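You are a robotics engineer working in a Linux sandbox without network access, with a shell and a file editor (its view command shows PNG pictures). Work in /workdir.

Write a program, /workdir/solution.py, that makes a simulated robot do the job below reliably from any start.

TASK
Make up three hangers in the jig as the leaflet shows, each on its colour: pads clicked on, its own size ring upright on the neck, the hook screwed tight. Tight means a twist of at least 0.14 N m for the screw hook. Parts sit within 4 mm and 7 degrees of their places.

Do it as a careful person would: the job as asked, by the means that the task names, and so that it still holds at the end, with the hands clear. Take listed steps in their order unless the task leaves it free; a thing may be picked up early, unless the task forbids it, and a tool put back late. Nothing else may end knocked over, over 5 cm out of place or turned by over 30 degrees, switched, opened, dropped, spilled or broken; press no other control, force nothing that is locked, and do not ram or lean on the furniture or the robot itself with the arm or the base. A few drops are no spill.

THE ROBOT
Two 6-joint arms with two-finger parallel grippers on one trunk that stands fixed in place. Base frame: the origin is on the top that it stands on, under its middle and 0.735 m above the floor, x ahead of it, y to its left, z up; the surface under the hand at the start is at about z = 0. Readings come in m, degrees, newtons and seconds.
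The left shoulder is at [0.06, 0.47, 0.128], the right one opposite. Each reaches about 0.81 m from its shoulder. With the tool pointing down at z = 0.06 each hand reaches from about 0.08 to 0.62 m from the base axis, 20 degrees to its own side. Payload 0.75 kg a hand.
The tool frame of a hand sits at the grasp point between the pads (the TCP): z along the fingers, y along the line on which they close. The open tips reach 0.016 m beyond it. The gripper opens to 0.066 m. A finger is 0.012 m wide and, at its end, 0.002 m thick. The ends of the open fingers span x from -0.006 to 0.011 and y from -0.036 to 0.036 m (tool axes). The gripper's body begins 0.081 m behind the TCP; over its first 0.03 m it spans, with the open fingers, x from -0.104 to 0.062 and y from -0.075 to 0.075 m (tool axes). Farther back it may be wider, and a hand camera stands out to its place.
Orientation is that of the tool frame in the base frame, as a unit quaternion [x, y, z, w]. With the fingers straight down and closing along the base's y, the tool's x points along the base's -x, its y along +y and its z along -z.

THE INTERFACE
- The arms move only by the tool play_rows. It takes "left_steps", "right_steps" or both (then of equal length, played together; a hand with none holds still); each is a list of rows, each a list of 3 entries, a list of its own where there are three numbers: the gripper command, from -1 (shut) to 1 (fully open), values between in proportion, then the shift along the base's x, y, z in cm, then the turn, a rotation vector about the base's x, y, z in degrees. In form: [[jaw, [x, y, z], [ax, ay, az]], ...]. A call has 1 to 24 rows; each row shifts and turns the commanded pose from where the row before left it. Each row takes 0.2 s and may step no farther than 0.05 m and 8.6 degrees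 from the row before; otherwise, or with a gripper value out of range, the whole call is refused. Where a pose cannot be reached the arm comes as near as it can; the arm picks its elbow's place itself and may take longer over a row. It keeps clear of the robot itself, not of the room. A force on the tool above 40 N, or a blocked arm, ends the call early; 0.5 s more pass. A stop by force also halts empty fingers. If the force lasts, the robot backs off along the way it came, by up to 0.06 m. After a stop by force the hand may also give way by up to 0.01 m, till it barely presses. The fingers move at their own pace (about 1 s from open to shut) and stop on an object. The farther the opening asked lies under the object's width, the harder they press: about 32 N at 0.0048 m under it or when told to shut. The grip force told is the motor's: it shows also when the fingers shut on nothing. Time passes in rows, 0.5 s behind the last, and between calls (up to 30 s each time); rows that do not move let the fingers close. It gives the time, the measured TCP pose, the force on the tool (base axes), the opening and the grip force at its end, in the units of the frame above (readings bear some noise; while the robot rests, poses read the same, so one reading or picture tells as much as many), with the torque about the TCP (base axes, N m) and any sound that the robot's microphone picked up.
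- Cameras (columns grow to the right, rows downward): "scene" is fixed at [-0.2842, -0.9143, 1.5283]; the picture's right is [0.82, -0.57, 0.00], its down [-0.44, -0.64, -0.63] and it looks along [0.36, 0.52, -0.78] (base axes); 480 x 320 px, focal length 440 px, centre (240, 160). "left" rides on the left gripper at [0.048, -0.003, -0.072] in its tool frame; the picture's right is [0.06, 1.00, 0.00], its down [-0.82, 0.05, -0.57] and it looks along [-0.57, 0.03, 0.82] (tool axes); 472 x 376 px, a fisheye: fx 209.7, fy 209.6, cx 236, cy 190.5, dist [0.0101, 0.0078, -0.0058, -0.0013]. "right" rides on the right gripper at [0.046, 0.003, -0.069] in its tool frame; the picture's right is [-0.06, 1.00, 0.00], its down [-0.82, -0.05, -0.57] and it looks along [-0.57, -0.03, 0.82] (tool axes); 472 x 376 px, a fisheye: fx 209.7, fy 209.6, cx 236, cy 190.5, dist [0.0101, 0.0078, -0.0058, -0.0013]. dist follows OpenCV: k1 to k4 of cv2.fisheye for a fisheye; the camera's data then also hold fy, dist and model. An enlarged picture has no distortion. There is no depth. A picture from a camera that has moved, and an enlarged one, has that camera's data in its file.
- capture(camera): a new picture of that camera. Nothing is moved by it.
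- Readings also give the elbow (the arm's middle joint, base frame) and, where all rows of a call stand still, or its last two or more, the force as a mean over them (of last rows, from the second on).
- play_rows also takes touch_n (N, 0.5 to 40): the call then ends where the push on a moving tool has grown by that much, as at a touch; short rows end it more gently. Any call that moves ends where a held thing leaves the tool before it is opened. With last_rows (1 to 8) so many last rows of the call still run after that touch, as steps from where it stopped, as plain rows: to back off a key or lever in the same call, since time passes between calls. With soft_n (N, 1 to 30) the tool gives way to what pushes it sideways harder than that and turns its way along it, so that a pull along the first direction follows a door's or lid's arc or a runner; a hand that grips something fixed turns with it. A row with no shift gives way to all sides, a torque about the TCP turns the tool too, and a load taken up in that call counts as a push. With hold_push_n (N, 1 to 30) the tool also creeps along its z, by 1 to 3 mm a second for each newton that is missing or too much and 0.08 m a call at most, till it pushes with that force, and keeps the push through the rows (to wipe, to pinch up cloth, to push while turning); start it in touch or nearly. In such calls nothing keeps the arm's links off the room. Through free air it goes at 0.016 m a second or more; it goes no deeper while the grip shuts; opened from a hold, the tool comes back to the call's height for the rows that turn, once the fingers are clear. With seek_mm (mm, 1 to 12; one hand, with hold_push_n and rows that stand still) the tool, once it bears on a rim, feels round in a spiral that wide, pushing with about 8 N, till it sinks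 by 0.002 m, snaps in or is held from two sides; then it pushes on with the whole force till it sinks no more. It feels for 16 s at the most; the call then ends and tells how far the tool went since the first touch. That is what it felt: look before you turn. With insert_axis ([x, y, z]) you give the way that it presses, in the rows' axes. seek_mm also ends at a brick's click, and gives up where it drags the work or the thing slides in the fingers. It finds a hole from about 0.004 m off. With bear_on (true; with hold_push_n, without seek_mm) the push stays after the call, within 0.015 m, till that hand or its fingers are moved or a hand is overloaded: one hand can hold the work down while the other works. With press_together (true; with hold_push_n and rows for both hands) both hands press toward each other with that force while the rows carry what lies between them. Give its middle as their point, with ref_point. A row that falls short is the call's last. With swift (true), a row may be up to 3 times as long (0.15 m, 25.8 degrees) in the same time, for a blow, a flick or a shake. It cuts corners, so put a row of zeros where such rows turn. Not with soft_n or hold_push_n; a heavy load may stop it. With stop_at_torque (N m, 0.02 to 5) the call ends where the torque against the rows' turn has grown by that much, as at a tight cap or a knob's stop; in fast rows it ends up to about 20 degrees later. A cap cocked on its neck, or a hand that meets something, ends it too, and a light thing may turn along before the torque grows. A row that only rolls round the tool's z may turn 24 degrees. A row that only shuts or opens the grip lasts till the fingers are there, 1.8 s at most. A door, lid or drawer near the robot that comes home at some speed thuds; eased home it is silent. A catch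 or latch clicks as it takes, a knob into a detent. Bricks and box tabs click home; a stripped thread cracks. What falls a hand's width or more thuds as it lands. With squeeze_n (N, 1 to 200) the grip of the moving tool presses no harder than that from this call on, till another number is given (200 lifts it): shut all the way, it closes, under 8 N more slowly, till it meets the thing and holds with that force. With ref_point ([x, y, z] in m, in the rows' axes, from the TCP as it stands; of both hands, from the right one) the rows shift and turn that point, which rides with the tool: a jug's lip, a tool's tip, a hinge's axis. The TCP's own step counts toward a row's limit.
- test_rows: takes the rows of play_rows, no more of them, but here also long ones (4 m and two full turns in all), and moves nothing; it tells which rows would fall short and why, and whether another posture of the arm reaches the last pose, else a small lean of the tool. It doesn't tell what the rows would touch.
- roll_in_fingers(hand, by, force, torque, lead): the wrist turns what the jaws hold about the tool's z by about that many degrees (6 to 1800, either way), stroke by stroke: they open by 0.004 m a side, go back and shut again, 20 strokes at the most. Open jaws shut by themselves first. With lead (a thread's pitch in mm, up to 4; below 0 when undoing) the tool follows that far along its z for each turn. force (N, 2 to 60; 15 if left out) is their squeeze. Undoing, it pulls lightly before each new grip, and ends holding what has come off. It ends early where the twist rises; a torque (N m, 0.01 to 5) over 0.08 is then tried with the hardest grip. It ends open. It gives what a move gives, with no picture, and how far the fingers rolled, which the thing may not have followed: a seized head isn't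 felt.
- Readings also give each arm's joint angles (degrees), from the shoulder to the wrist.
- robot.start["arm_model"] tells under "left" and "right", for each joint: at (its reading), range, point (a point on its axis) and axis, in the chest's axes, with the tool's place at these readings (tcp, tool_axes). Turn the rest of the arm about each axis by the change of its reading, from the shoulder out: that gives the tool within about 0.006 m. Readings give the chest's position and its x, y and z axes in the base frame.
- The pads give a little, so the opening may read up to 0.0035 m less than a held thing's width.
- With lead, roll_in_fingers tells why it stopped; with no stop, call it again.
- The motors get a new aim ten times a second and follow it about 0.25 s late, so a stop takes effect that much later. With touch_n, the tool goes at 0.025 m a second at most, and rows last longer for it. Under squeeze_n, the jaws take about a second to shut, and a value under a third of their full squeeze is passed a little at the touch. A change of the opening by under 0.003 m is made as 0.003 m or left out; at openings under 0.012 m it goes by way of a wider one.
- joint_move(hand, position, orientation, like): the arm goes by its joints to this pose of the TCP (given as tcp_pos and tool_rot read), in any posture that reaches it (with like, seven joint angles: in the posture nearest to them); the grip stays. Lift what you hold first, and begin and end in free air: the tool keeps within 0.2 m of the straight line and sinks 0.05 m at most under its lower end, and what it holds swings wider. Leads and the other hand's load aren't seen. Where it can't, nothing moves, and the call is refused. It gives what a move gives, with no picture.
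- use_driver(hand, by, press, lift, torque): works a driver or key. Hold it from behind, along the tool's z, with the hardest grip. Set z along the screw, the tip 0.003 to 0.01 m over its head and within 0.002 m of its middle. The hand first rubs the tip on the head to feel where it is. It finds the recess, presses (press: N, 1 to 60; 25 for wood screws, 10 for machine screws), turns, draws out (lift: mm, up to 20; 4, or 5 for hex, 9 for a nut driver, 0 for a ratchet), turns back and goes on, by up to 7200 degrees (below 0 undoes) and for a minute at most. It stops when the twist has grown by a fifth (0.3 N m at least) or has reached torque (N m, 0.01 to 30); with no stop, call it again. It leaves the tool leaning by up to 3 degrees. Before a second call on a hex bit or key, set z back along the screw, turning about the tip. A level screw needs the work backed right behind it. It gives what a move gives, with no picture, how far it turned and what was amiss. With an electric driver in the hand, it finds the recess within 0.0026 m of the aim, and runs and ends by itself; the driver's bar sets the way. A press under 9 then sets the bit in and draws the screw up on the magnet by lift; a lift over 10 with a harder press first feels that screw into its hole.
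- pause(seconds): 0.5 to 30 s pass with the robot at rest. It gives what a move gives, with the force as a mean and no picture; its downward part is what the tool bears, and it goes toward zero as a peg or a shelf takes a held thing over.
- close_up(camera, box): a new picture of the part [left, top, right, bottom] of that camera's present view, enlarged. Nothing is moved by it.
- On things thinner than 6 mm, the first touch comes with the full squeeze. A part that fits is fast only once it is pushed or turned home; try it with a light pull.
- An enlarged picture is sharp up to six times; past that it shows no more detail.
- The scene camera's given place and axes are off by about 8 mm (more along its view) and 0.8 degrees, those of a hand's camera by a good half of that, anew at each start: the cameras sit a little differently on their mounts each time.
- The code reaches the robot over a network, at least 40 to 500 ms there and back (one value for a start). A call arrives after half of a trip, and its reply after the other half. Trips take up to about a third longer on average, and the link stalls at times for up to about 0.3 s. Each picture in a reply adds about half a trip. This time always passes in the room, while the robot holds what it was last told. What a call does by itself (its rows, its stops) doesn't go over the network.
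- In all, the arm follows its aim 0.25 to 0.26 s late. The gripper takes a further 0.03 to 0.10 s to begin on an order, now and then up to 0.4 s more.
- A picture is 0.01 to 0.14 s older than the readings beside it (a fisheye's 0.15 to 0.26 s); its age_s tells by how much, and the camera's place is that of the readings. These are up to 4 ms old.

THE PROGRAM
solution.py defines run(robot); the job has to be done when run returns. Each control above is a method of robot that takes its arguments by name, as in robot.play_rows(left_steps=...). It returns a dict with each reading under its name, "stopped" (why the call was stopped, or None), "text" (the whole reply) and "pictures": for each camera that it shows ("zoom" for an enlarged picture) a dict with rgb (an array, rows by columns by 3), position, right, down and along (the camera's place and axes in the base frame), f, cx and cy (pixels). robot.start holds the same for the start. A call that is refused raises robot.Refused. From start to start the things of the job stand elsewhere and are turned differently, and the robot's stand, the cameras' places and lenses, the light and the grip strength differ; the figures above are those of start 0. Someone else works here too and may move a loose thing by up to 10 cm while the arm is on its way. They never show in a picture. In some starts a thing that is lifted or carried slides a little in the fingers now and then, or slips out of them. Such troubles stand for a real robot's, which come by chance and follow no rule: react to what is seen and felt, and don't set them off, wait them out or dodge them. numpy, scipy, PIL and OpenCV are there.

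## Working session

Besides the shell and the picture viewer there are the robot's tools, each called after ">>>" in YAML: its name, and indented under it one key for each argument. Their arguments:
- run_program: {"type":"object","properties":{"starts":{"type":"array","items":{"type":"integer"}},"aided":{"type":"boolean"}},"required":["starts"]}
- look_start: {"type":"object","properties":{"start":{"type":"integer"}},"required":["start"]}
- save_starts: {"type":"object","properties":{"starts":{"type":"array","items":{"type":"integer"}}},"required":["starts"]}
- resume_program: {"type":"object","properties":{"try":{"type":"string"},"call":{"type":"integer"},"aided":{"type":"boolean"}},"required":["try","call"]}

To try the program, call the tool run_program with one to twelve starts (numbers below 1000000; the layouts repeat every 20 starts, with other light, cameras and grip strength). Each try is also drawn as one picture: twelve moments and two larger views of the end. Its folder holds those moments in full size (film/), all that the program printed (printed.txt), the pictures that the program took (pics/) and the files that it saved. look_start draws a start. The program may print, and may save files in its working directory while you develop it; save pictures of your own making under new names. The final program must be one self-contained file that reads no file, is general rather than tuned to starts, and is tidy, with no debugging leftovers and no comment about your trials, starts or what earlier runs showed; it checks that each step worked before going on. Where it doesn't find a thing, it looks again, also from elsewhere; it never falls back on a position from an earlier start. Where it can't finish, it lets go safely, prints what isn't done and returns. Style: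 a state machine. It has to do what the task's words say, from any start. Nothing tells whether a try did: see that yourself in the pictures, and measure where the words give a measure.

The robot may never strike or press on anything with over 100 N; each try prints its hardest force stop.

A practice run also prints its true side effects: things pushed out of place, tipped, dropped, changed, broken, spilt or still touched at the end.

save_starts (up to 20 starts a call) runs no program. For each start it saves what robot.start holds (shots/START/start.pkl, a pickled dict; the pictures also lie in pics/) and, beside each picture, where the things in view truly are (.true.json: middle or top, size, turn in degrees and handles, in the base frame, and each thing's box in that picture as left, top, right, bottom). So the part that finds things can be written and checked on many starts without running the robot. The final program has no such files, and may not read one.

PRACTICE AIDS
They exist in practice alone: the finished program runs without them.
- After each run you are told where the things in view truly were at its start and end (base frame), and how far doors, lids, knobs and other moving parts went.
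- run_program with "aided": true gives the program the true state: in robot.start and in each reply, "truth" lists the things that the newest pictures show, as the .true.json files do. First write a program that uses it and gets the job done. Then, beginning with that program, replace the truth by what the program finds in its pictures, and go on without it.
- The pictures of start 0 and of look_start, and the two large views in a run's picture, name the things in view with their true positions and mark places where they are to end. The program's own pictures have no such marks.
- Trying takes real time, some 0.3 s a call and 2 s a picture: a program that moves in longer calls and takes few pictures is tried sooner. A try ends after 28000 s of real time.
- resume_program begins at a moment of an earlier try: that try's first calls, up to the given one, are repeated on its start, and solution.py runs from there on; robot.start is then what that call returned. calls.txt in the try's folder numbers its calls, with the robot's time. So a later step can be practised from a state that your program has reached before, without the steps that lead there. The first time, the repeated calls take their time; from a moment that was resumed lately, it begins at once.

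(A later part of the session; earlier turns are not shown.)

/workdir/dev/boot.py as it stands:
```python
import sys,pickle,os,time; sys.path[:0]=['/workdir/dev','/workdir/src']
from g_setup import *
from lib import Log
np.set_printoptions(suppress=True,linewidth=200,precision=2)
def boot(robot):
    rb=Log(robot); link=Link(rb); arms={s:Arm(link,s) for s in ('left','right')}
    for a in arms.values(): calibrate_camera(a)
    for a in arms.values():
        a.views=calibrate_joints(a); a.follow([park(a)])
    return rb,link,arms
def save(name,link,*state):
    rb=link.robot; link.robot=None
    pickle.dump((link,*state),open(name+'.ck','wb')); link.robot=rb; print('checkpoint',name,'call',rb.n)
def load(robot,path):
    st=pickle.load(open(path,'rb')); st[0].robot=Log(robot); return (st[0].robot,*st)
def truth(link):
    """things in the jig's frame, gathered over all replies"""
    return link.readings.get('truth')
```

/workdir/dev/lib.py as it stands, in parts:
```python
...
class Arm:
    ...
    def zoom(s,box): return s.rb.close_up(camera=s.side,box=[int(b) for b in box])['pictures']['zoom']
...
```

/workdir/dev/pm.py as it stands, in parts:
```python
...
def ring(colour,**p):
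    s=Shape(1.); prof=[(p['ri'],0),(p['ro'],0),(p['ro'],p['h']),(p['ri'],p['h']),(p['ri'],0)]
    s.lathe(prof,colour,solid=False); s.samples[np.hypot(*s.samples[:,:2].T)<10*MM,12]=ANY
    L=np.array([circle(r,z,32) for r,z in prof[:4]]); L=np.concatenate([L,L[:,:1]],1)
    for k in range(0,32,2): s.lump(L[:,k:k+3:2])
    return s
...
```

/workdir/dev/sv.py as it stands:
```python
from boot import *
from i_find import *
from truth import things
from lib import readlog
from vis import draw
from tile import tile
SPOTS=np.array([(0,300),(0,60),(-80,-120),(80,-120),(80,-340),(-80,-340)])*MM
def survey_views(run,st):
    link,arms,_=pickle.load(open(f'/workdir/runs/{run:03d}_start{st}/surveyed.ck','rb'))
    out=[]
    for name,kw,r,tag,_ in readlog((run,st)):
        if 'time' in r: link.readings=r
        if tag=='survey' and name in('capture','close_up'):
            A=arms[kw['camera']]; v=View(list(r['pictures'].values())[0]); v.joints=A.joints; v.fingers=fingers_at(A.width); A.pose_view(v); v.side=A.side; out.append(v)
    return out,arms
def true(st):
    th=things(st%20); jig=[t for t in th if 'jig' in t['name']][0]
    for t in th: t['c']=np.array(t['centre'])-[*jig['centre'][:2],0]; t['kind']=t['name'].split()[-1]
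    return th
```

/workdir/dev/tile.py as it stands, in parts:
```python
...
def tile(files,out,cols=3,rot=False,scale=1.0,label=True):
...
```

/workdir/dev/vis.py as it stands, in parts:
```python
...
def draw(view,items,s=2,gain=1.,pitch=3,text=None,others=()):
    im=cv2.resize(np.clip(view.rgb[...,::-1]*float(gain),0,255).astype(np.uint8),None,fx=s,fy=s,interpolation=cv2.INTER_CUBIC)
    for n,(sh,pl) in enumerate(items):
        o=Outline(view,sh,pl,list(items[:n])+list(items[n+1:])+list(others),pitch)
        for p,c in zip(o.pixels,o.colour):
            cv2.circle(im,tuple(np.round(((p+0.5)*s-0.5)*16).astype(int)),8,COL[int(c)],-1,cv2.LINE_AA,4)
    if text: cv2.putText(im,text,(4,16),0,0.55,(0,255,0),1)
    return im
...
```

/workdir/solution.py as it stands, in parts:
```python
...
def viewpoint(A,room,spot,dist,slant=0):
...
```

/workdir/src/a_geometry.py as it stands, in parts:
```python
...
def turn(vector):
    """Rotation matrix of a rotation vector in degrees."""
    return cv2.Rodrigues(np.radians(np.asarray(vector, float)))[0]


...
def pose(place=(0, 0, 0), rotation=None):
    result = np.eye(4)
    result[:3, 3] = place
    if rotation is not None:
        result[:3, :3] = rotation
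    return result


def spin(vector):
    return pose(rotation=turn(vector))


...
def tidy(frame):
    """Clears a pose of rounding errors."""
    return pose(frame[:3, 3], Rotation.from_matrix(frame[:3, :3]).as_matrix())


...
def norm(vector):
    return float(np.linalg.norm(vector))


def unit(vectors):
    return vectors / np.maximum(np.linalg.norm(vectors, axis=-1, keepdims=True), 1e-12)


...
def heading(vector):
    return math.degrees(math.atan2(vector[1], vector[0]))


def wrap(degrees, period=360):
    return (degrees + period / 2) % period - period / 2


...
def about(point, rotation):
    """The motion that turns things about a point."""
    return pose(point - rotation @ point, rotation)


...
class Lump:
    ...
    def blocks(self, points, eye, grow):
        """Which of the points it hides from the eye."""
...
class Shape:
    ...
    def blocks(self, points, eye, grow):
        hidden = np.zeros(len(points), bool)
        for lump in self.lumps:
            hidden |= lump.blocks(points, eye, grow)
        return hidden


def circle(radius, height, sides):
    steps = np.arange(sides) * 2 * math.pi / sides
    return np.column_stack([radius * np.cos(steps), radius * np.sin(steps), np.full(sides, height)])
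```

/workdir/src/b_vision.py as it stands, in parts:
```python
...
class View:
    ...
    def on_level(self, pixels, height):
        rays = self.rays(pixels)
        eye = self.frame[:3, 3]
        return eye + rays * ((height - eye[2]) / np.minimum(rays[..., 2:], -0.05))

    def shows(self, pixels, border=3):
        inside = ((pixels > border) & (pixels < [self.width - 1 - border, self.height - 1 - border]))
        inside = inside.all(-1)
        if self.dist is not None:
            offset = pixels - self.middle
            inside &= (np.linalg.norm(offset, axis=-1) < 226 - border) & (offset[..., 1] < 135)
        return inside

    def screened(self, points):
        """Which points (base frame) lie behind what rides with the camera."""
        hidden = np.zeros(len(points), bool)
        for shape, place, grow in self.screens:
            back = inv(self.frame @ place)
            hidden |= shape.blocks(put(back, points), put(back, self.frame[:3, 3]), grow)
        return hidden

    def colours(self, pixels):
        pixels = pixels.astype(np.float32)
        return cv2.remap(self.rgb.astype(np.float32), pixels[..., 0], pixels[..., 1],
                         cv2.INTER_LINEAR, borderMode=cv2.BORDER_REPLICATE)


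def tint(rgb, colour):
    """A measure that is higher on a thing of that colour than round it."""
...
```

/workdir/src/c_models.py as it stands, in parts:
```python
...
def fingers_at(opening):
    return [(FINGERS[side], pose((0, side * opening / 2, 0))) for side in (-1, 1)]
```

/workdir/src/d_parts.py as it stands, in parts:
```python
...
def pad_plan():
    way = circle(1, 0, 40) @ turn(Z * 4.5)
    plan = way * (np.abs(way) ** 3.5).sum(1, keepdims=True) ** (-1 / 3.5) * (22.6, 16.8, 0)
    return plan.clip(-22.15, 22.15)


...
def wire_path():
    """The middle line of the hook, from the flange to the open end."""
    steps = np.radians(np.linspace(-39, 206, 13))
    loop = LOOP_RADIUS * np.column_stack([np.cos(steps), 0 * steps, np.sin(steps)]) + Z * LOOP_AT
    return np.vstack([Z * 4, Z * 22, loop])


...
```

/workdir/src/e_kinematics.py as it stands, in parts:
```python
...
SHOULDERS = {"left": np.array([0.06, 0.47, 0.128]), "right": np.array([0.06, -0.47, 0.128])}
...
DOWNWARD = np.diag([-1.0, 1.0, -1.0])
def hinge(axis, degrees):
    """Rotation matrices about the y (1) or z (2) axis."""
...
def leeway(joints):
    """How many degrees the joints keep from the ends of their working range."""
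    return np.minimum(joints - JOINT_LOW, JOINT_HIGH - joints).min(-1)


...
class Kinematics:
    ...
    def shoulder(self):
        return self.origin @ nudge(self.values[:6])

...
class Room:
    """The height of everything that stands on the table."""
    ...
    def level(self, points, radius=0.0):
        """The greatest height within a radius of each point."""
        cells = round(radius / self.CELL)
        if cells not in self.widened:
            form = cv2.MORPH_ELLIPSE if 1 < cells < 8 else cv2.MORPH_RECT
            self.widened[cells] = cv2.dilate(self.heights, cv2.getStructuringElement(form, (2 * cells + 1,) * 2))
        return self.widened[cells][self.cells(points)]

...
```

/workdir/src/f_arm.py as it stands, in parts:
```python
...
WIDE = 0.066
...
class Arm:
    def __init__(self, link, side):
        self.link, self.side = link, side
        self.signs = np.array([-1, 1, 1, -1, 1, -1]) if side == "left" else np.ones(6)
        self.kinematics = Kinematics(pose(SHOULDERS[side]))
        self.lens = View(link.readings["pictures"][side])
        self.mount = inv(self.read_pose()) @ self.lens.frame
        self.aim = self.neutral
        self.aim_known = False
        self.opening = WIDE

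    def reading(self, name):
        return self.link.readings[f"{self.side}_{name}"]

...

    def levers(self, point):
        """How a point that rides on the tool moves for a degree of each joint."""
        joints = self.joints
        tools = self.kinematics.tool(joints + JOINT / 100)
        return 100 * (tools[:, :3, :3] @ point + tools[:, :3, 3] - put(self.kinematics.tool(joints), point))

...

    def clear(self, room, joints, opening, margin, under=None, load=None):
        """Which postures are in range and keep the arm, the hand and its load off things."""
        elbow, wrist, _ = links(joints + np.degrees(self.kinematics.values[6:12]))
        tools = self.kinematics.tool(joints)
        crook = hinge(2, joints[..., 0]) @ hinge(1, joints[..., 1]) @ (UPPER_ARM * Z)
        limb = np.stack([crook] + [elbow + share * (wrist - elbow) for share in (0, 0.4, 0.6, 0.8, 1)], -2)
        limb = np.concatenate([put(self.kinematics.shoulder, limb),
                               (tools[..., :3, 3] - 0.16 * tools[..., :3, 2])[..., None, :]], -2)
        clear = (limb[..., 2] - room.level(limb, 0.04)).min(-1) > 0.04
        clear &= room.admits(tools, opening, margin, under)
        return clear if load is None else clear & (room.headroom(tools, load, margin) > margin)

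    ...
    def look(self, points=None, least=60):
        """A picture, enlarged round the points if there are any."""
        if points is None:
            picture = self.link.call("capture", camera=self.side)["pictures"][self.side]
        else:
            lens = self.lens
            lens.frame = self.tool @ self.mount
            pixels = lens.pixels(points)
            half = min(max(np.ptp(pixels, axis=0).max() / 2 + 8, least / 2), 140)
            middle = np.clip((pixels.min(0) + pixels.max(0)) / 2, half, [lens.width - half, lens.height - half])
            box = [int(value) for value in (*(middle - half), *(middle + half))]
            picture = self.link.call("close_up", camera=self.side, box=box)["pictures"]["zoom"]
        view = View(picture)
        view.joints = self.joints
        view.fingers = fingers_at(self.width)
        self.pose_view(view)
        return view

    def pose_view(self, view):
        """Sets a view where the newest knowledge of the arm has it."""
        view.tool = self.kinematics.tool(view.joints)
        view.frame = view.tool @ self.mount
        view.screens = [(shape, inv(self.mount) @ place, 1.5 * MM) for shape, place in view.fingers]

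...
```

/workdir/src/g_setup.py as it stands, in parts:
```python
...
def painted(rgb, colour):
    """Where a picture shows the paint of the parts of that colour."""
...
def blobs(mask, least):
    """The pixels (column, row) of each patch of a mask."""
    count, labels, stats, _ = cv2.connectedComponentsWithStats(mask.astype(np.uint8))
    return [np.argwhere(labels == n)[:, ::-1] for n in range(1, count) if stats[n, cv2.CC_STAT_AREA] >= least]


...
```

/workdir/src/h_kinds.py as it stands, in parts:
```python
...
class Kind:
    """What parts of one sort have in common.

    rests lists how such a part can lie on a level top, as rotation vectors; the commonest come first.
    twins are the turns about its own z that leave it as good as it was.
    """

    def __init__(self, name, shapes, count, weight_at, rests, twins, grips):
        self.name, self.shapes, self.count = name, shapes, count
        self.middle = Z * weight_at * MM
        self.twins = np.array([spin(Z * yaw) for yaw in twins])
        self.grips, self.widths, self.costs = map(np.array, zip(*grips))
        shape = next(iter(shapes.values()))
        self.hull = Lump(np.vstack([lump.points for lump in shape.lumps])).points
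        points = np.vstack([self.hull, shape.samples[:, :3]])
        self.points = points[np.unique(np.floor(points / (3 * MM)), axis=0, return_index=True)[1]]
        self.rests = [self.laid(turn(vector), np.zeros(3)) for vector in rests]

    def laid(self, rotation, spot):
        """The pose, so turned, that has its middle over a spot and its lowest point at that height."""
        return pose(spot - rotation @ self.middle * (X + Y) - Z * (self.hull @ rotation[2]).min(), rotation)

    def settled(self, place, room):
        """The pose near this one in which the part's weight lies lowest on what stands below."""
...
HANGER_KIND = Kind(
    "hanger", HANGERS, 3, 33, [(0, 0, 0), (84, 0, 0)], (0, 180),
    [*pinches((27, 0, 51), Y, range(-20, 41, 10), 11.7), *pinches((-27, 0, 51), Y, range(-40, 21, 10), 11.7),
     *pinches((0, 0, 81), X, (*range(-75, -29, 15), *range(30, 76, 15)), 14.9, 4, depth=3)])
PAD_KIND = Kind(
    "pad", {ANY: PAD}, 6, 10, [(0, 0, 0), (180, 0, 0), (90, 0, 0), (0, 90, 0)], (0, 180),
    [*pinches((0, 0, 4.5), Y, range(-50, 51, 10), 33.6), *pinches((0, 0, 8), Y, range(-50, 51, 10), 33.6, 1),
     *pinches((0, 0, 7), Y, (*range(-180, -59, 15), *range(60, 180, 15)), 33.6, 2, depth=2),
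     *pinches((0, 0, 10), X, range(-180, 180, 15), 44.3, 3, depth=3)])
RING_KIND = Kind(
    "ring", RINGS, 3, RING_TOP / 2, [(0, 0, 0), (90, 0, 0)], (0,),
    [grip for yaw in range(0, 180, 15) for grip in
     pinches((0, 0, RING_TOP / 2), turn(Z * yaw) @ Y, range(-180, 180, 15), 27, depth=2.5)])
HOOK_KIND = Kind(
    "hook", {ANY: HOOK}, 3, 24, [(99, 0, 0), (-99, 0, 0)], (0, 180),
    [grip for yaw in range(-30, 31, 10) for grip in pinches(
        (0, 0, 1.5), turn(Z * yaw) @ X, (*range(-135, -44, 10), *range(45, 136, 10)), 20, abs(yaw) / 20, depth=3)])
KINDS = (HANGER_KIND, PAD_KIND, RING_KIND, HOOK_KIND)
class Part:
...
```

View /workdir/view/t.png

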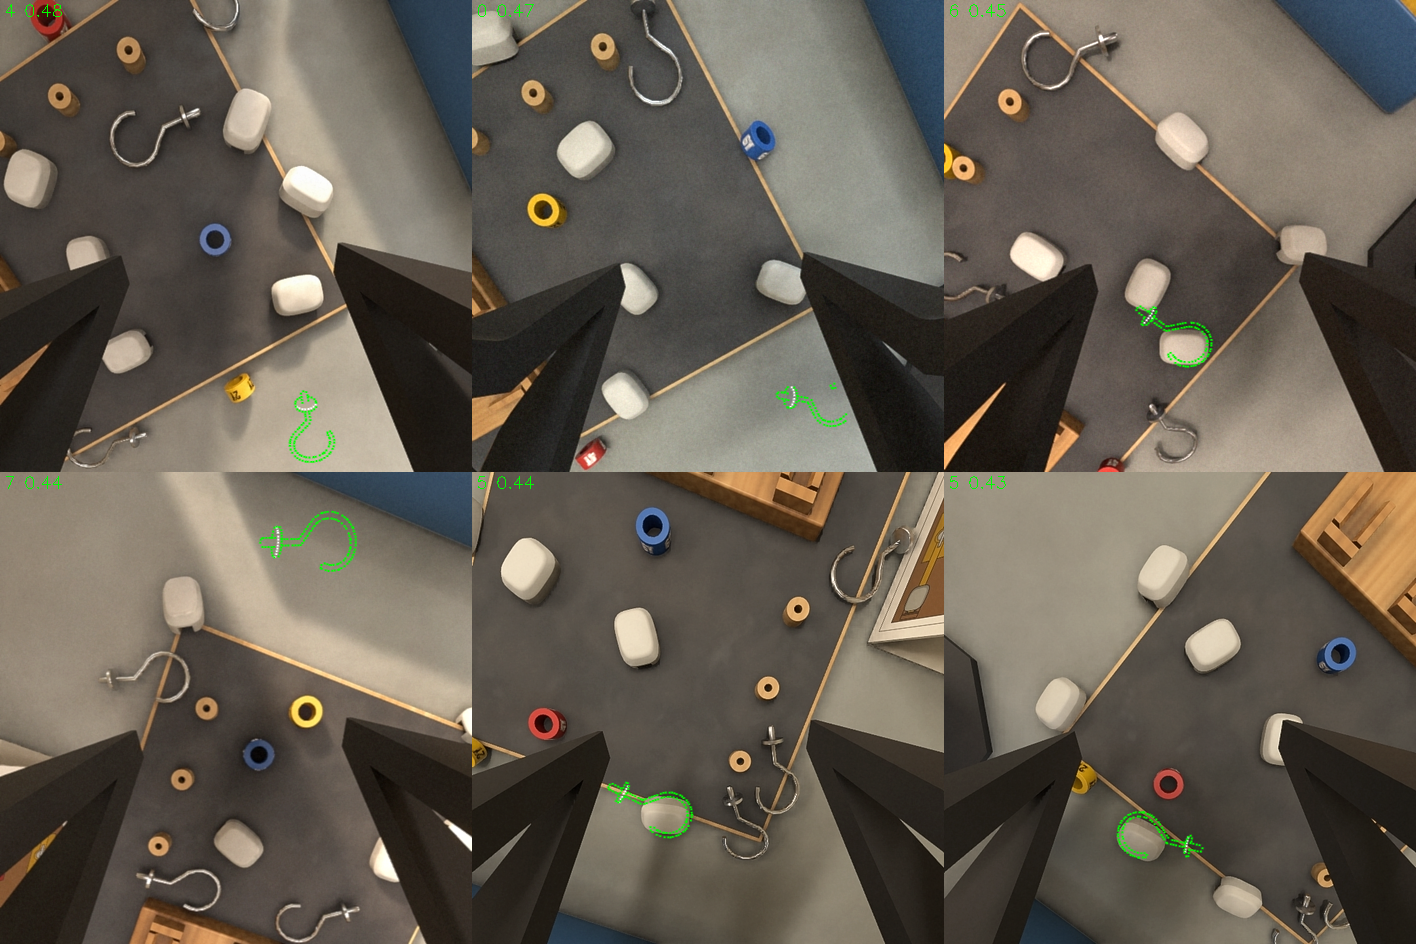

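```bash
cd /workdir; mkdir -p old; cp src/h_plan.py old/; cp src/f_arm.py old/f_arm_v1.py; mv src/h_plan.py dev/h_plan.py
cat > src/i_find.py <<'E'
from h_kinds import *  # DEV


# ---------------------------------------------------------------------------------------------
# Hints of parts in a picture
# ---------------------------------------------------------------------------------------------

CELL = 1.25 * MM
WHY = [[(6, 9), (7.6, 4.2), (9.3, 9)], [(7.6, 4.2), (7.6, 0.4)]]
LETTERING = {
    YELLOW: [[(0.9, 6.5), (0.9, 7.8), (2.4, 8.7), (4, 7.8), (4, 6), (1, 2.5), (0.9, 0.8), (4.3, 0.8)], *WHY],
    RED: [[(3.5, 0.4), (3.5, 9), (2.9, 9), (0.6, 2.5), (4.5, 2.5)], *WHY],
    BLUE: [[(4, 7.2), (4, 8), (2.5, 8.7), (0.9, 7.8), (0.9, 1.6), (2.5, 0.7), (4.1, 1.6), (4.1, 4.3), (2.8, 5),
            (0.9, 4.3)], *WHY]}


class Overhead:
    """What a view shows of the table round a spot, redrawn as seen from straight above."""

    SIZE = 360

    def __init__(self, view, spot):
        steps = (np.arange(self.SIZE) - self.SIZE / 2) * CELL
        self.points = np.stack(np.broadcast_arrays(spot[0] + steps, spot[1] + steps[:, None], 14 * MM), -1)
        pixels = view.pixels(self.points)
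        self.rgb = view.colours(pixels)
        self.clear = view.shows(pixels) & (np.linalg.norm((self.points - spot)[..., :2], axis=-1) < 0.2)

    def leave_out(self, hidden):
        """Blanks what a test of points finds hidden."""
        coarse = self.points[1::3, 1::3]
        blank = hidden(coarse.reshape(-1, 3)).reshape(coarse.shape[:2])
        self.clear &= ~blank.repeat(3, 0).repeat(3, 1)

    def matches(self, field, patterns, least):
        """Where a field of complex values agrees with one of the patterns: the spot and the pattern."""
        spectrum = np.fft.fft2((field * self.clear).astype(np.complex64))
        scores = []
        for points, values in patterns:
            kernel = np.zeros(field.shape, np.complex64)
            np.add.at(kernel, tuple(np.rint(points / CELL).astype(int).T[::-1]), values / len(values))
            scores.append(np.fft.ifft2(spectrum * np.fft.fft2(kernel).conj()).real)
        best = np.max(scores, 0)
        peaks = np.argwhere((best == cv2.dilate(best, np.ones((21, 21)))) & (best > least) & self.clear)
        peaks = sorted(map(tuple, peaks), key=lambda peak: -best[peak])[:8]
        return [(self.points[peak], int(np.argmax([score[peak] for score in scores]))) for peak in peaks]

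    def pads(self):
        """Pale patches of a pad's outline: their spots, each with the ways the pad may be turned."""
        yaws = range(0, 180, 15)
        patterns = [trace(pad_plan()[[*range(40), 0]], spin(Z * yaw)) for yaw in yaws]
        slopes = gradient(tint(self.rgb, PALE))
        return [(spot, [turn(Z * yaws[n]) @ rest[:3, :3] for rest in PAD_KIND.rests])
                for spot, n in self.matches(blurred(-slopes / (np.abs(slopes) + 0.02), 1), patterns, 0.36)]

    def hooks(self):
        """Thin lines of a hook's form: their spots, each with the way the hook is turned."""
        turns = [turn(Z * yaw) @ rest[:3, :3] for rest in HOOK_KIND.rests for yaw in range(0, 360, 8)]
        patterns = []
        for rotation in turns:
            place = pose(rotation=rotation) @ pose(-HOOK_KIND.middle)
            lines = trace(np.vstack([-Z * STUB, wire_path()]), place), trace([(-10, 0, 1.5), (10, 0, 1.5)], place)
            points, rights = map(np.concatenate, zip(*lines))
            patterns.append((points, rights ** 2))
        shade = (100 * np.log((self.rgb[..., 2] + 22) / 22)).astype(np.uint8)
        slopes = gradient((shade - cv2.medianBlur(shade, 11).astype(np.float32)) / 100) ** 2
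        field = blurred(slopes, 1.2) / (blurred(np.abs(slopes), 1.2).real + 0.003)
        return [(spot, [turns[n]]) for spot, n in self.matches(field, patterns, 0.4)]


def blurred(field, sigma):
    real, imaginary = (cv2.GaussianBlur(np.float32(part), (0, 0), sigma) for part in (field.real, field.imag))
    return real + 1j * imaginary


def gradient(image):
    image = cv2.GaussianBlur(image, (0, 0), 0.6)
    return (cv2.Sobel(image, cv2.CV_32F, 1, 0) + 1j * cv2.Sobel(image, cv2.CV_32F, 0, 1)) / 4


def trace(corners, place):
    """Points along a line on a shape as seen from above, and the direction to the right of each."""
    flat = put(place, np.asarray(corners) * MM)[:, :2]
    points, rights = [], []
    for a, b in zip(flat, flat[1:]):
        count = math.ceil(norm(b - a) / CELL)
        points += list(np.linspace(a, b, count, endpoint=False))
        rights += [-1j * complex(*unit(b - a))] * count
    return np.array(points), np.array(rights)


def hanger_places(view, blob):
    """The poses of a hanger whose ends are those of a patch of its colour."""
    flat = view.on_level(blob, 22 * MM)
    along = flat @ np.linalg.svd(flat - flat.mean(0), full_matrices=False)[2][0]
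    if not 0.2 < np.ptp(along) < 0.33:
        return []
    first, last = flat[along < along.min() + 8 * MM].mean(0), flat[along > along.max() - 8 * MM].mean(0)
    way = unit(last - first)
    middles = [(first + last) / 2] + [first + 0.136 * way, last - 0.136 * way] * int(np.ptp(along) < 0.265)
    upright, flat = (rest[:3, :3] for rest in HANGER_KIND.rests)
    return [pose(middle, turn(Z * heading(way)) @ rotation) @ pose(-Z * 12 * MM)
            for middle in middles for rotation in (upright, flat, turn(Z * 180) @ flat)]


def lettering_sense(view, ring):
    """1 where a view shows the ring's lettering upright, -1 where upside down, 0 where it cannot tell."""
    step = 0.25
    label = np.zeros((44, 48), np.float32)
    for stroke in LETTERING[ring.colour]:
        cv2.polylines(label, [np.int32((np.multiply(stroke, (1, -1)) + (0.9, 10.1)) / step)], False, 1, 6)
    label = cv2.GaussianBlur(label, (0, 0), 1.2)
    around = np.arange(0, 7.5, step / RING_RADIUS)
    outward = np.column_stack([np.cos(around), np.sin(around), 0 * around])
    heights = np.arange(RING_TOP - 0.8, 0.7, -step)
    wall = put(ring.place, (outward * RING_RADIUS + heights[:, None, None] * Z) * MM)
    pixels = view.pixels(wall)
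    seen = (unit(view.frame[:3, 3] - wall) * (outward @ ring.place[:3, :3].T)).sum(-1) > 0.2
    seen &= view.shows(pixels) & ~view.screened(wall.reshape(-1, 3)).reshape(seen.shape)
    whole = cv2.matchTemplate(np.float32(seen), np.ones_like(label), cv2.TM_CCORR) > 0.92 * label.size
    ink = np.float32(-tint(view.colours(pixels), ring.colour))
    up, down = ((cv2.matchTemplate(ink, np.ascontiguousarray(form), cv2.TM_CCOEFF_NORMED) * whole).max()
                for form in (label, label[::-1, ::-1]))
    return int(np.sign(up - down)) if max(up, down) > 0.6 and abs(up - down) > 0.12 else 0


# ---------------------------------------------------------------------------------------------
# What stands where
# ---------------------------------------------------------------------------------------------

class Scene:
    def __init__(self, arms):
        left, right = (arm.kinematics.shoulder[:3, 3] for arm in arms)
        base = pose((left + right) / 2 * (X + Y), turn(Z * (heading(left - right) - 90)))
        self.ground = Room([(BENCH, np.eye(4)), (SURROUNDINGS, np.eye(4)),
                            (STAND, base @ pose(-X * SHOULDERS["left"]))])
        self.parts = []

    def items(self, *without):
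        return [(part.shape, part.place) for part in self.parts if part not in without]

    def room(self, *without):
        return Room(self.items(*without), self.ground)

    def lacks(self, kind, colour):
        known = sum(part.kind is kind and part.colour == colour for part in self.parts)
        return known < kind.count / len(kind.shapes)

    def missing(self):
        return [(kind, colour) for kind in KINDS for colour in kind.shapes if self.lacks(kind, colour)]

    def hidden(self, view, points):
        """Which points lie behind or within things that are known."""
        hidden = view.screened(points)
        for shape, place in [(SURROUNDINGS, np.eye(4)), *self.items()]:
            back = inv(place)
            hidden |= shape.blocks(put(back, points), put(back, view.frame[:3, 3]), 2 * MM)
        return hidden

    def match(self, view, part, places, shift, tilt, reach):
        """Fits a part from each of the poses, and moves it to the best fit if that is good.

        shift (m) and tilt (degrees) are the doubt of the poses, reach (m) the width of the search.
        """
        scale = view.focal[0] / norm(put(places[0], part.kind.middle) - view.frame[:3, 3])
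        reaches = [max(reach * scale / 2 ** n, 3) for n in range(5) if n < 3 or reach * scale / 2 ** n > 2]
        spread = np.concatenate([np.broadcast_to(shift, 3), np.broadcast_to(tilt, 3)])
        near = [(other.shape, other.place) for other in self.parts
                if other is not part and norm(other.centre - places[0][:3, 3]) < 0.2]

        def fitted(place, reaches, pitch):
            pivot = pose(put(place, part.kind.middle))
            fit = Fit([view], [(part.shape, inv(pivot) @ place)], pivot, spread, reaches, near, pitch=pitch)
            fit.place = tidy(fit.motion @ place)
            return fit

        if len(places) > 3:
            rough = sorted((fitted(place, reaches[:3], 12) for place in places), key=lambda fit: -fit.share)
            places, reaches = [fit.place for fit in rough[:3]], reaches[1:]
        fit = max((fitted(place, reaches, 5) for place in places), key=lambda fit: fit.share)
        fit.good = fit.share > part.kind.least_share and fit.count > 40
        if fit.good:
            part.place = fit.place
        return fit

    def resting(self, view, kind, rotation, spot, room):
        """The pose at rest of a part whose middle a view shows in line with a spot."""
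        pixel = view.pixels(spot)
        place = kind.laid(rotation, spot * (X + Y) + Z * room.level(spot))
        for _ in range(2):
            centre = view.on_level(pixel, put(place, kind.middle)[2])
            place = kind.settled(pose(centre, rotation) @ pose(-kind.middle), room)
        return place

    def examine(self, arm, kind, colour, places, view=None):
        """Looks closely at what may be a part, and takes it in if it is one."""
        part = Part(kind, colour, places[0])
        if not self.lacks(kind, colour) or self.hidden(view or arm.view, part.centre[None])[0]:
            return
        view = view or arm.look(np.vstack([put(place, kind.hull) for place in places]))
        if self.match(view, part, places, 4 * MM, 8, 6 * MM).good:
            self.parts.append(part)
            self.read_top(view, part)

    def read_top(self, view, part):
        if not part.top_known:
            sense = lettering_sense(view, part)
            part.top_known = sense != 0
            if sense < 0:
                part.place = part.place @ about(part.kind.middle, turn(X * 180))

    def paint_of(self, view, colour):
        """The patches of a colour that nothing known accounts for."""
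        mask = painted(cv2.GaussianBlur(view.rgb.astype(np.float32), (0, 0), 0.8), colour)
        pixels = np.argwhere(mask)[:, ::-1]
        on_plate = np.abs(view.on_level(pixels, PLATE_TOP * MM) / MM - X * PATCHES[colour] * PITCH)
        known = self.hidden(view, view.on_level(pixels, 0)) | (on_plate[:, :2] < (23, 48)).all(1)
        mask[tuple(pixels[known | ~view.shows(pixels)].T[::-1])] = False
        return sorted(blobs(cv2.morphologyEx(np.uint8(mask), cv2.MORPH_CLOSE, np.ones((3, 3))), 40), key=len)[::-1]

    def search(self, arm, spot):
        """Looks, from where the arm is, for the missing parts round a spot."""
        whole = arm.look()
        arm.take_bearings(whole, self.items())
        for colour in PATCHES:
            for blob in self.paint_of(whole, colour)[:2] * self.lacks(HANGER_KIND, colour):
                places = [HANGER_KIND.settled(place, self.ground) for place in hanger_places(whole, blob)]
                if places:
                    self.examine(arm, HANGER_KIND, colour, places, whole)
        room = self.room()
        turns = [np.eye(3)] + [turn(Z * yaw) @ turn(X * 90) for yaw in range(0, 180, 30)]
        for colour in PATCHES:
            for blob in self.paint_of(whole, colour) * self.lacks(RING_KIND, colour):
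                flat = whole.on_level(blob, 15 * MM)
                middle = (flat.min(0) + flat.max(0)) / 2
                if 18 * MM < np.ptp(flat, axis=0).max() < 45 * MM and norm(middle - spot) < 0.24:
                    places = [self.resting(whole, RING_KIND, rotation, middle, room) for rotation in turns]
                    tilted = [about(put(places[0], RING_KIND.middle), turn(turn(Z * yaw) @ X * 33)) @ places[0]
                              for yaw in range(0, 360, 60)]
                    self.examine(arm, RING_KIND, colour, places + tilted)
        if self.lacks(PAD_KIND, ANY) or self.lacks(HOOK_KIND, ANY):
            for view in (arm.look(spot[None], 260), whole):
                overhead = Overhead(view, spot)
                for kind, hints in ((PAD_KIND, overhead.pads), (HOOK_KIND, overhead.hooks)):
                    if self.lacks(kind, ANY):
                        overhead.leave_out(lambda points: self.hidden(view, points))
                        for middle, turns in hints():
                            self.examine(arm, kind, ANY, [self.resting(view, kind, r, middle, room) for r in turns])
            self.search_sockets(arm, whole, spot)

    def search_sockets(self, arm, view, spot):
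        """A hook that stands in a socket hides the socket's wooden top."""
        for x, y in SOCKETS:
            top = np.array([x, y, SOCKET_TOP]) * MM
            rim = top + circle(6.5, 0, 12) * MM
            pixels = view.pixels(rim)
            if norm(top - spot) < 0.2 and view.shows(pixels).all() and not self.hidden(view, rim).any():
                red, _, blue = view.colours(pixels[None])[0].T
                if np.median(red / (blue + 1)) < 1.7:
                    self.examine(arm, HOOK_KIND, ANY, [pose(top, turn(Z * yaw)) for yaw in range(0, 360, 20)])
E
python3 - <<'E'
s=open('/workdir/src/h_kinds.py').read()
s=s.replace('''    twins are the turns about its own z that leave it as good as it was.
    """

    def __init__(self, name, shapes, count, weight_at, rests, twins, grips):
        self.name, self.shapes, self.count = name, shapes, count
''','''    twins are the turns about its own z that leave it as good as it was.
    least_share is how much of its outline a picture has to show where it is thought to be.
    """

    def __init__(self, name, shapes, count, least_share, weight_at, rests, twins, grips):
        self.name, self.shapes, self.count, self.least_share = name, shapes, count, least_share
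''')
s=s.replace('"hanger", HANGERS, 3, 33','"hanger", HANGERS, 3, 0.55, 33').replace('{ANY: PAD}, 6, 10, [(0, 0, 0), (180, 0, 0), (90, 0, 0), (0, 90, 0)]','{ANY: PAD}, 6, 0.45, 10, [(0, 0, 0), (90, 0, 0), (180, 0, 0), (0, 90, 0)]').replace('RINGS, 3, RING_TOP','RINGS, 3, 0.55, RING_TOP').replace('{ANY: HOOK}, 3, 24','{ANY: HOOK}, 3, 0.4, 24')
open('/workdir/src/h_kinds.py','w').write(s)
s=open('/workdir/src/f_arm.py').read()
a=s.index("    def levers(self"); b=s.index("    def clear(self")
s=s[:a]+s[b:]
s=s.replace('''        view.fingers = fingers_at(self.width)
        self.pose_view(view)
        return view
''','''        view.fingers = fingers_at(self.width)
        self.pose_view(view)
        self.view = view if points is None else self.view
        return view
''').replace("        self.opening = WIDE\n\n    def reading","        self.opening = WIDE\n        self.view = None\n\n    def reading")
s=s.replace('''    def pose_view(self, view):''','''    def viewpoint(self, room, spot, distance, slant=0, side=None):
        """The cost and the posture of a clear view of a spot, at a slant from above and from that side."""
        ways = np.array([(tilt, yaw, roll) for tilt in range(max(slant - 24, 0), slant + 25, 12)
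                         for yaw in range(0, 360, 30 if tilt else 360) for roll in range(0, 360, 20)])
        cameras = np.tile(pose(spot), (len(ways), 1, 1))
        cameras[:, :3, :3] = hinge(2, ways[:, 1]) @ hinge(1, ways[:, 0]) @ hinge(2, ways[:, 2]) @ DOWNWARD
        joints = self.kinematics.joints(cameras @ pose(-Z * distance) @ spin(X * -22) @ inv(self.mount))
        costs = np.abs(ways[:, 0] - slant) / 10 + np.abs(joints - self.joints).max(1) / 150
        costs += 3 / (1 + leeway(joints).clip(0) / 2) + (0 if side is None else np.abs(wrap(ways[:, 1] - side)) / 30)
        costs[(leeway(joints) < 2) | ~self.clear(room, joints, WIDE, 0.02)] = np.inf
        return costs.min(), joints[np.argmin(costs)]

    def pose_view(self, view):''')
open('/workdir/src/f_arm.py','w').write(s)
E
cat > dev/t25.py <<'E'
from sv import *
class Fake:
    def __init__(s,whole,zoom): s.whole,s.zoom=whole,zoom; s.view=whole
    def look(s,points=None,least=0):
        if points is None: return s.whole
        return s.zoom if s.zoom.shows(s.zoom.pixels(points)).all() else s.whole
    def take_bearings(s,*a): pass
old=Scene.match
def m(self,view,part,places,*a):
    f=old(self,view,part,places,*a); LOG.append((part.kind.name,f.share,f.count,put(f.place,part.kind.middle),view.width==view.height,draw(view,[(part.shape,f.place)],1,200/np.percentile(view.rgb,98)))); return f
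Scene.match=m
for st in map(int,sys.argv[1:]):
    vs,arms=survey_views(30,st); th=true(st); sc=Scene(list(arms.values())); LOG=[]; t0=time.time()
    for k in range(6): sc.search(Fake(vs[2*k],vs[2*k+1]),np.r_[SPOTS[k],.011])
    out=[]
    for name,share,count,c,z,im in LOG:
        d=min(norm((t['c']-c)[:2]) for t in th if t['kind']==name); out.append('%s%s %.2f/%d/%.0f'%(name[:4],'' if z else 'W',share,count,d*1e3))
    print(st,'%.0fs'%(time.time()-t0),[(k.name,c) for k,c in sc.missing()],[p.top_known for p in sc.parts if p.kind is RING_KIND],' '.join(out))
E
cd dev; python3 t25.py 0 1 2 3 4 5 6 7 8 9
```

```text
0 9s [('hanger', 4), ('pad', 0), ('ring', 4), ('ring', 6)] [False] hangW 0.28/119/3 hangW 0.42/97/69 pad 0.57/30/314 pad 0.46/35/296 pad 0.53/34/304 pad 0.48/29/347 pad 0.32/62/335 pad 0.34/29/318 pad 0.37/30/387 pad 0.49/35/252 pad 0.57/30/314 pad 0.53/34/304 pad 0.38/60/310 pad 0.28/67/267 pad 0.28/64/338 pad 0.54/37/310 pad 0.34/32/287 pad 0.51/37/558 hangW 0.85/84/19 hangW 0.49/105/23 pad 0.51/49/274 pad 0.50/36/358 pad 0.58/33/321 pad 0.53/32/335 pad 0.51/35/303 pad 0.41/32/144 hangW 0.67/49/13 ring 0.96/53/1 ring 0.90/31/1 pad 0.69/35/1 pad 0.97/31/1 pad 0.36/36/135 hook 0.33/70/312 pad 0.69/35/1 pad 0.97/31/1 pad 0.38/71/140 pad 0.34/89/247 pad 0.92/38/1 pad 0.53/32/159 hook 0.64/81/7 hook 0.34/74/19 hook 0.40/84/42 pad 0.92/38/1 pad 0.57/35/135 pad 1.00/30/1 pad 0.94/31/3 pad 0.97/36/1 hook 0.80/81/7 pad 1.00/30/1 pad 0.90/31/3 pad 0.97/36/1 pad 0.51/39/163 ring 0.85/40/1 pad 0.97/35/1 pad 0.87/31/2 pad 1.00/23/0 pad 1.00/19/1 pad 0.97/35/1 pad 0.90/31/2 pad 1.00/23/0 pad 1.00/19/1
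1 9s [('hanger', 4), ('hanger', 6), ('pad', 0), ('ring', 6)] [False, False] hangW 0.45/109/3 hangW 0.29/87/27 pad 0.53/30/254 pad 0.56/36/264 pad 0.43/30/270 pad 0.48/33/264 pad 0.47/32/362 pad 0.28/29/239 pad 0.36/33/211 pad 0.41/32/299 pad 0.52/31/254 pad 0.48/33/264 pad 0.41/34/211 pad 0.39/57/271 pad 0.62/29/265 pad 0.43/30/363 pad 0.42/62/326 pad 0.27/59/290 hangW 0.82/89/25 hangW 0.41/88/26 ringW 0.91/22/2 padW 0.68/19/1 pad 0.44/50/240 pad 0.26/34/119 pad 0.44/50/240 padW 0.79/19/1 pad 0.24/33/120 ring 0.96/52/2 ring 1.00/29/2 pad 0.70/30/1 pad 0.41/34/159 pad 0.35/80/226 hook 0.52/69/6 hook 0.28/72/36 hook 0.33/55/45 hook 0.52/91/7 pad 0.70/30/1 pad 0.39/72/163 pad 0.36/80/226 pad 0.47/55/212 ringW 0.80/20/1 pad 0.94/34/257 pad 0.94/34/257 ring 1.00/32/2 pad 0.97/31/1 pad 0.50/38/176 hook 0.58/81/7 pad 0.97/31/1 pad 0.50/38/178 pad 0.34/29/167 ring 0.98/50/2 pad 1.00/31/1 pad 0.97/35/1 pad 1.00/29/1 pad 0.09/33/76 pad 1.00/31/1 pad 0.97/35/1 pad 1.00/29/1 pad 0.09/33/76
2 10s [('hanger', 4), ('pad', 0), ('ring', 5), ('ring', 4)] [False] hangW 0.32/119/1 hangW 0.28/89/72 ring 0.66/29/502 pad 0.50/30/226 pad 0.47/30/244 pad 0.27/30/274 padW 0.29/41/186 pad 0.58/36/271 pad 0.42/24/321 pad 0.47/59/236 pad 0.30/66/243 hook 0.33/85/720 pad 0.53/38/487 pad 0.47/30/244 pad 0.44/34/183 pad 0.49/49/227 pad 0.51/39/441 pad 0.58/36/271 pad 0.47/34/199 pad 0.37/30/271 hook 0.28/86/711 hangW 0.82/85/20 hangW 0.63/99/21 pad 0.69/35/0 pad 0.60/35/79 pad 0.69/35/0 pad 0.60/35/79 ring 0.97/36/6 pad 0.94/31/2 pad 1.00/20/1 pad 0.41/34/77 pad 0.42/40/124 pad 0.58/36/84 pad 0.33/82/89 pad 0.46/35/71 pad 0.90/31/1 pad 1.00/20/1 pad 0.41/34/77 pad 0.37/87/88 pad 0.34/58/61 pad 0.42/40/124 pad 0.59/34/72 ringW 0.91/22/1 ring 0.94/33/6 pad 0.86/36/2 pad 0.80/30/2 pad 0.65/26/78 pad 0.64/39/123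 pad 0.37/49/61 pad 0.45/33/71 hook 0.19/75/217 pad 0.86/36/2 pad 0.80/30/2 pad 0.65/26/78 pad 0.37/49/61 pad 0.42/33/126 pad 0.53/36/77 ring 0.88/41/2 pad 0.83/18/1 hook 0.88/76/7 hook 0.79/80/6 hook 0.74/80/7 pad 0.59/34/2 ring 0.86/36/1 pad 0.97/33/1 pad 1.00/30/0 pad 0.97/31/0 pad 0.97/33/1 pad 1.00/30/0 pad 0.97/31/0
3 8s [('hanger', 5), ('hanger', 4), ('hanger', 6), ('pad', 0), ('ring', 5), ('ring', 4)] [False] hangW 0.48/102/24 hangW 0.27/91/27 pad 0.39/31/513 pad 0.47/30/412 pad 0.43/30/423 pad 0.43/30/469 pad 0.29/31/472 pad 0.54/37/427 pad 0.45/31/495 pad 0.34/41/405 pad 0.37/38/414 pad 0.35/34/407 pad 0.41/27/513 pad 0.40/40/572 pad 0.28/32/468 pad 0.32/69/378 ringW 0.75/20/2 pad 0.55/38/332 pad 0.56/39/280 pad 0.55/38/332 pad 0.54/39/280 pad 0.26/34/235 ring 0.97/38/2 ring 0.93/40/1 ring 0.98/41/2 pad 0.89/36/2 pad 0.48/33/162 pad 0.72/32/134 hook 0.64/80/7 hook 0.40/80/19 hook 0.20/74/45 hook 0.35/74/34 hook 0.33/84/129 pad 0.89/36/2 pad 0.48/33/162 hook 0.65/51/7 pad 0.57/46/325 pad 0.45/38/276 pad 0.43/35/163 pad 0.47/40/146 pad 0.39/38/275 pad 0.43/35/163 pad 0.47/40/156 pad 1.00/32/1 pad 1.00/24/0 pad 0.97/32/1 pad 0.30/57/76 hook 0.66/79/8 pad 1.00/32/1 pad 1.00/24/0 pad 0.97/32/1 pad 1.00/31/1 pad 0.73/30/2 pad 0.68/41/1 pad 1.00/20/1 pad 1.00/31/1 pad 0.73/30/2 pad 1.00/21/1
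4 8s [('hanger', 4), ('pad', 0), ('ring', 5), ('ring', 4), ('ring', 6)] [] hangW 0.45/106/1 hangW 0.28/89/25 pad 0.48/29/401 pad 0.42/57/402 pad 0.41/34/366 pad 0.51/35/647 pad 0.33/30/470 pad 0.47/30/461 pad 0.35/31/403 pad 0.31/35/355 pad 0.48/29/401 pad 0.51/35/646 pad 0.41/34/366 pad 0.31/29/402 pad 0.46/35/539 pad 0.31/35/357 pad 0.41/41/604 pad 0.32/31/393 hangW 0.80/85/22 hangW 0.49/102/24 pad 0.43/35/250 pad 0.24/34/197 pad 0.44/34/250 pad 0.26/34/195 pad 0.28/32/213 pad 0.38/77/348 hangW 0.82/51/11 ringW 0.81/21/4 pad 0.82/38/2 pad 0.82/44/3 pad 0.40/35/98 pad 0.34/88/195 pad 0.40/42/92 hook 0.78/73/8 hook 0.47/78/24 hook 0.55/66/43 pad 0.89/36/2 pad 0.42/36/98 pad 0.32/84/195 ringW 0.85/13/1 pad 0.69/32/1 pad 0.66/35/244 pad 0.52/33/92 pad 0.60/25/191 pad 0.69/32/1 pad 0.67/36/244 pad 0.60/25/191 ring 0.97/32/1 ring 0.97/29/5 pad 0.81/31/2 pad 0.81/31/2 ring 0.87/31/1 ring 1.00/31/0 pad 1.00/31/0 pad 0.94/34/0 pad 0.89/37/1 pad 0.91/23/2 pad 1.00/31/0 pad 0.97/34/0 pad 0.92/37/1 pad 0.91/23/2
5 8s [('hanger', 5), ('hanger', 4), ('hanger', 6), ('pad', 0), ('ring', 5)] [False, False] hangW 0.22/104/27 hangW 0.20/96/16 pad 0.40/35/455 pad 0.30/77/438 pad 0.64/36/674 pad 0.20/64/593 pad 0.30/37/445 pad 0.20/45/411 pad 0.24/34/509 pad 0.39/44/533 pad 0.45/38/456 pad 0.43/42/427 pad 0.56/32/675 pad 0.29/31/601 pad 0.30/37/445 pad 0.20/45/411 pad 0.70/23/620 pad 0.40/30/600 pad 0.52/29/323 pad 0.67/24/271 pad 0.65/26/323 pad 0.67/24/271 hangW 0.47/79/16 ring 0.94/32/4 pad 0.89/37/0 pad 0.94/33/2 pad 0.53/34/152 pad 0.94/33/2 pad 0.89/37/1 pad 0.64/47/317 pad 0.42/38/266 pad 0.63/35/154 pad 0.49/35/144 pad 0.61/71/182 hook 0.65/71/7 hook 0.46/67/40 pad 0.42/38/266 pad 0.50/36/154 pad 0.51/35/143 ringW 0.84/19/0 ring 0.98/45/1 ring 0.85/54/1 pad 0.94/36/1 pad 0.97/31/0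 pad 0.31/29/46 hook 0.68/76/6 pad 0.94/36/1 pad 0.97/31/0 ring 0.93/14/2 pad 1.00/33/1 pad 0.97/33/1 pad 1.00/28/2 pad 0.90/40/0 pad 0.83/30/1 pad 1.00/33/1 pad 1.00/28/2 pad 0.97/33/1 pad 0.90/40/0 pad 0.83/30/1
6 10s [('hanger', 4), ('pad', 0), ('ring', 4), ('ring', 6)] [False] hangW 0.29/111/1 hangW 0.29/89/12 pad 0.42/31/328 pad 0.57/37/238 pad 0.60/30/223 pad 0.44/32/265 pad 0.37/59/249 pad 0.43/30/276 pad 0.25/59/214 pad 0.42/31/276 pad 0.42/38/227 pad 0.39/33/246 pad 0.32/31/270 pad 0.32/34/190 pad 0.32/31/271 pad 0.34/50/332 pad 0.41/41/301 pad 0.37/59/249 hangW 0.60/84/30 hangW 0.36/83/30 pad 0.55/31/0 pad 0.59/37/238 pad 0.24/33/116 hook 0.37/71/179 pad 0.58/31/0 pad 0.59/37/239 pad 0.27/33/116 hangW 0.56/57/27 ring 1.00/29/2 ring 0.97/34/5 pad 0.68/41/1 padW 0.84/19/1 pad 0.38/34/143 pad 0.38/68/81 hook 0.58/88/8 hook 0.40/70/7 hook 0.20/91/35 hook 0.26/70/30 padW 0.84/19/1 pad 0.39/72/141 pad 0.33/36/84 pad 0.33/87/226 pad 0.43/42/125 hook 0.36/69/7 ring 1.00/49/1 ring 1.00/33/4 pad 0.53/32/126 pad 0.55/33/136 pad 0.59/37/154 pad 0.40/30/84 hook 0.75/79/6 pad 0.40/30/84 pad 0.51/43/134 pad 0.53/32/126 hook 0.77/75/6 ring 0.94/36/1 pad 0.70/33/1 pad 0.42/26/83 padW 0.56/18/86 pad 0.70/33/1 padW 0.71/17/80 ringW 0.91/22/2 pad 1.00/30/0 pad 1.00/30/0 pad 0.97/37/1 pad 0.93/28/1 pad 0.52/31/96 pad 1.00/30/0 pad 1.00/30/0 pad 0.97/37/1 pad 0.93/28/1
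7 8s [('hanger', 5), ('hanger', 6), ('pad', 0), ('ring', 5)] [False, False] hangW 0.38/102/20 hangW 0.26/89/23 ring 0.54/24/594 pad 0.55/31/351 pad 0.44/43/349 pad 0.44/34/335 pad 0.34/32/391 pad 0.44/32/297 pad 0.28/60/374 pad 0.32/31/429 pad 0.45/31/389 pad 0.42/31/349 pad 0.57/30/352 pad 0.32/34/342 pad 0.31/49/371 pad 0.31/35/303 pad 0.34/74/559 pad 0.32/31/393 pad 0.47/30/441 hangW 0.76/45/23 pad 0.58/38/274 pad 0.56/39/222 pad 0.58/38/274 pad 0.54/39/222 pad 0.24/33/161 pad 0.87/38/1 pad 1.00/29/1 pad 0.78/41/2 pad 0.40/35/114 pad 0.45/40/105 hook 0.83/82/8 hook 0.62/94/6 hook 0.31/101/27 hook 0.41/71/26 pad 0.87/38/1 pad 1.00/29/1 pad 0.41/34/119 pad 0.46/41/105 pad 0.36/78/217 pad 0.42/36/102 pad 0.60/72/65 ringW 0.79/19/5 pad 0.45/66/118 pad 0.60/35/122 pad 0.21/33/164 ring 1.00/30/1 pad 0.97/38/1 pad 0.97/38/1 ring 0.98/43/1 ring 0.92/48/1 pad 1.00/30/0 pad 0.90/30/0 pad 0.90/31/1 pad 1.00/30/0 pad 0.90/30/0 pad 0.87/30/0
8 9s [('pad', 0), ('ring', 5), ('ring', 4), ('ring', 6)] [] hangW 0.28/86/13 pad 0.53/30/205 pad 0.48/31/180 padW 0.38/21/209 pad 0.30/30/264 pad 0.34/32/226 pad 0.30/30/283 pad 0.27/33/257 pad 0.45/29/253 pad 0.43/30/193 padW 0.38/21/209 pad 0.26/31/226 pad 0.27/33/257 pad 0.57/37/184 pad 0.47/30/253 pad 0.28/29/162 pad 0.50/22/212 hangW 0.76/85/22 hangW 0.94/52/21 hangW 0.49/100/24 pad 0.58/36/237 hook 0.41/78/6 hook 0.37/70/37 hook 0.31/68/33 hook 0.36/72/47 hook 0.24/71/48 pad 0.57/35/237 pad 0.26/31/146 pad 0.42/76/216 hangW 0.57/49/26 pad 0.90/31/1 pad 0.45/55/218 pad 0.41/34/150 pad 0.90/31/1 pad 0.41/34/150 pad 0.33/83/241 ringW 0.85/20/6 pad 0.61/46/235 pad 0.51/35/158 ring 0.82/38/1 pad 0.71/31/2 pad 1.00/24/2 hook 0.75/72/6 hook 0.72/81/6 pad 0.73/30/2 pad 1.00/24/2 pad 1.00/31/1 pad 0.88/43/2 pad 0.95/37/1 pad 1.00/30/2 pad 0.97/32/1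 pad 0.97/36/1 pad 1.00/30/2
9 9s [('hanger', 5), ('hanger', 4), ('pad', 0), ('ring', 5), ('ring', 4), ('hook', 0)] [False] hangW 0.37/98/24 hangW 0.25/99/13 pad 0.42/57/438 pad 0.44/57/441 pad 0.35/69/414 pad 0.38/32/429 pad 0.36/33/395 pad 0.61/36/449 pad 0.49/37/601 pad 0.49/39/696 pad 0.35/69/414 pad 0.36/53/436 pad 0.45/71/694 pad 0.39/33/394 pad 0.51/37/602 pad 0.61/36/449 hangW 0.31/96/35 pad 0.44/50/299 pad 0.54/39/300 pad 0.30/33/240 hangW 0.74/62/33 ring 0.91/54/1 pad 0.71/34/1 pad 0.40/35/124 pad 0.50/42/158 pad 0.71/34/1 pad 0.40/35/124 pad 0.31/85/248 ringW 0.95/21/1 pad 0.86/37/2 pad 0.55/47/294 hook 0.44/80/9 pad 0.86/37/2 ring 0.97/40/0 pad 1.00/30/1 pad 0.90/30/3 pad 0.82/28/1 padW 0.79/19/1 hook 0.32/79/7 hook 0.33/86/7 hook 0.21/81/44 hook 0.14/85/24 hook 0.17/77/18 hook 0.19/73/191 hook 0.21/78/91 hook 0.21/75/148 pad 1.00/30/1 pad 0.90/30/2 pad 0.85/27/1 padW 0.79/19/1 ring 0.96/28/3 pad 1.00/31/1 pad 1.00/33/1 pad 0.97/35/2 pad 0.61/44/1 pad 0.76/21/4 hook 0.21/78/164 pad 1.00/31/1 pad 1.00/33/0 pad 0.97/35/2 pad 0.71/24/1
```

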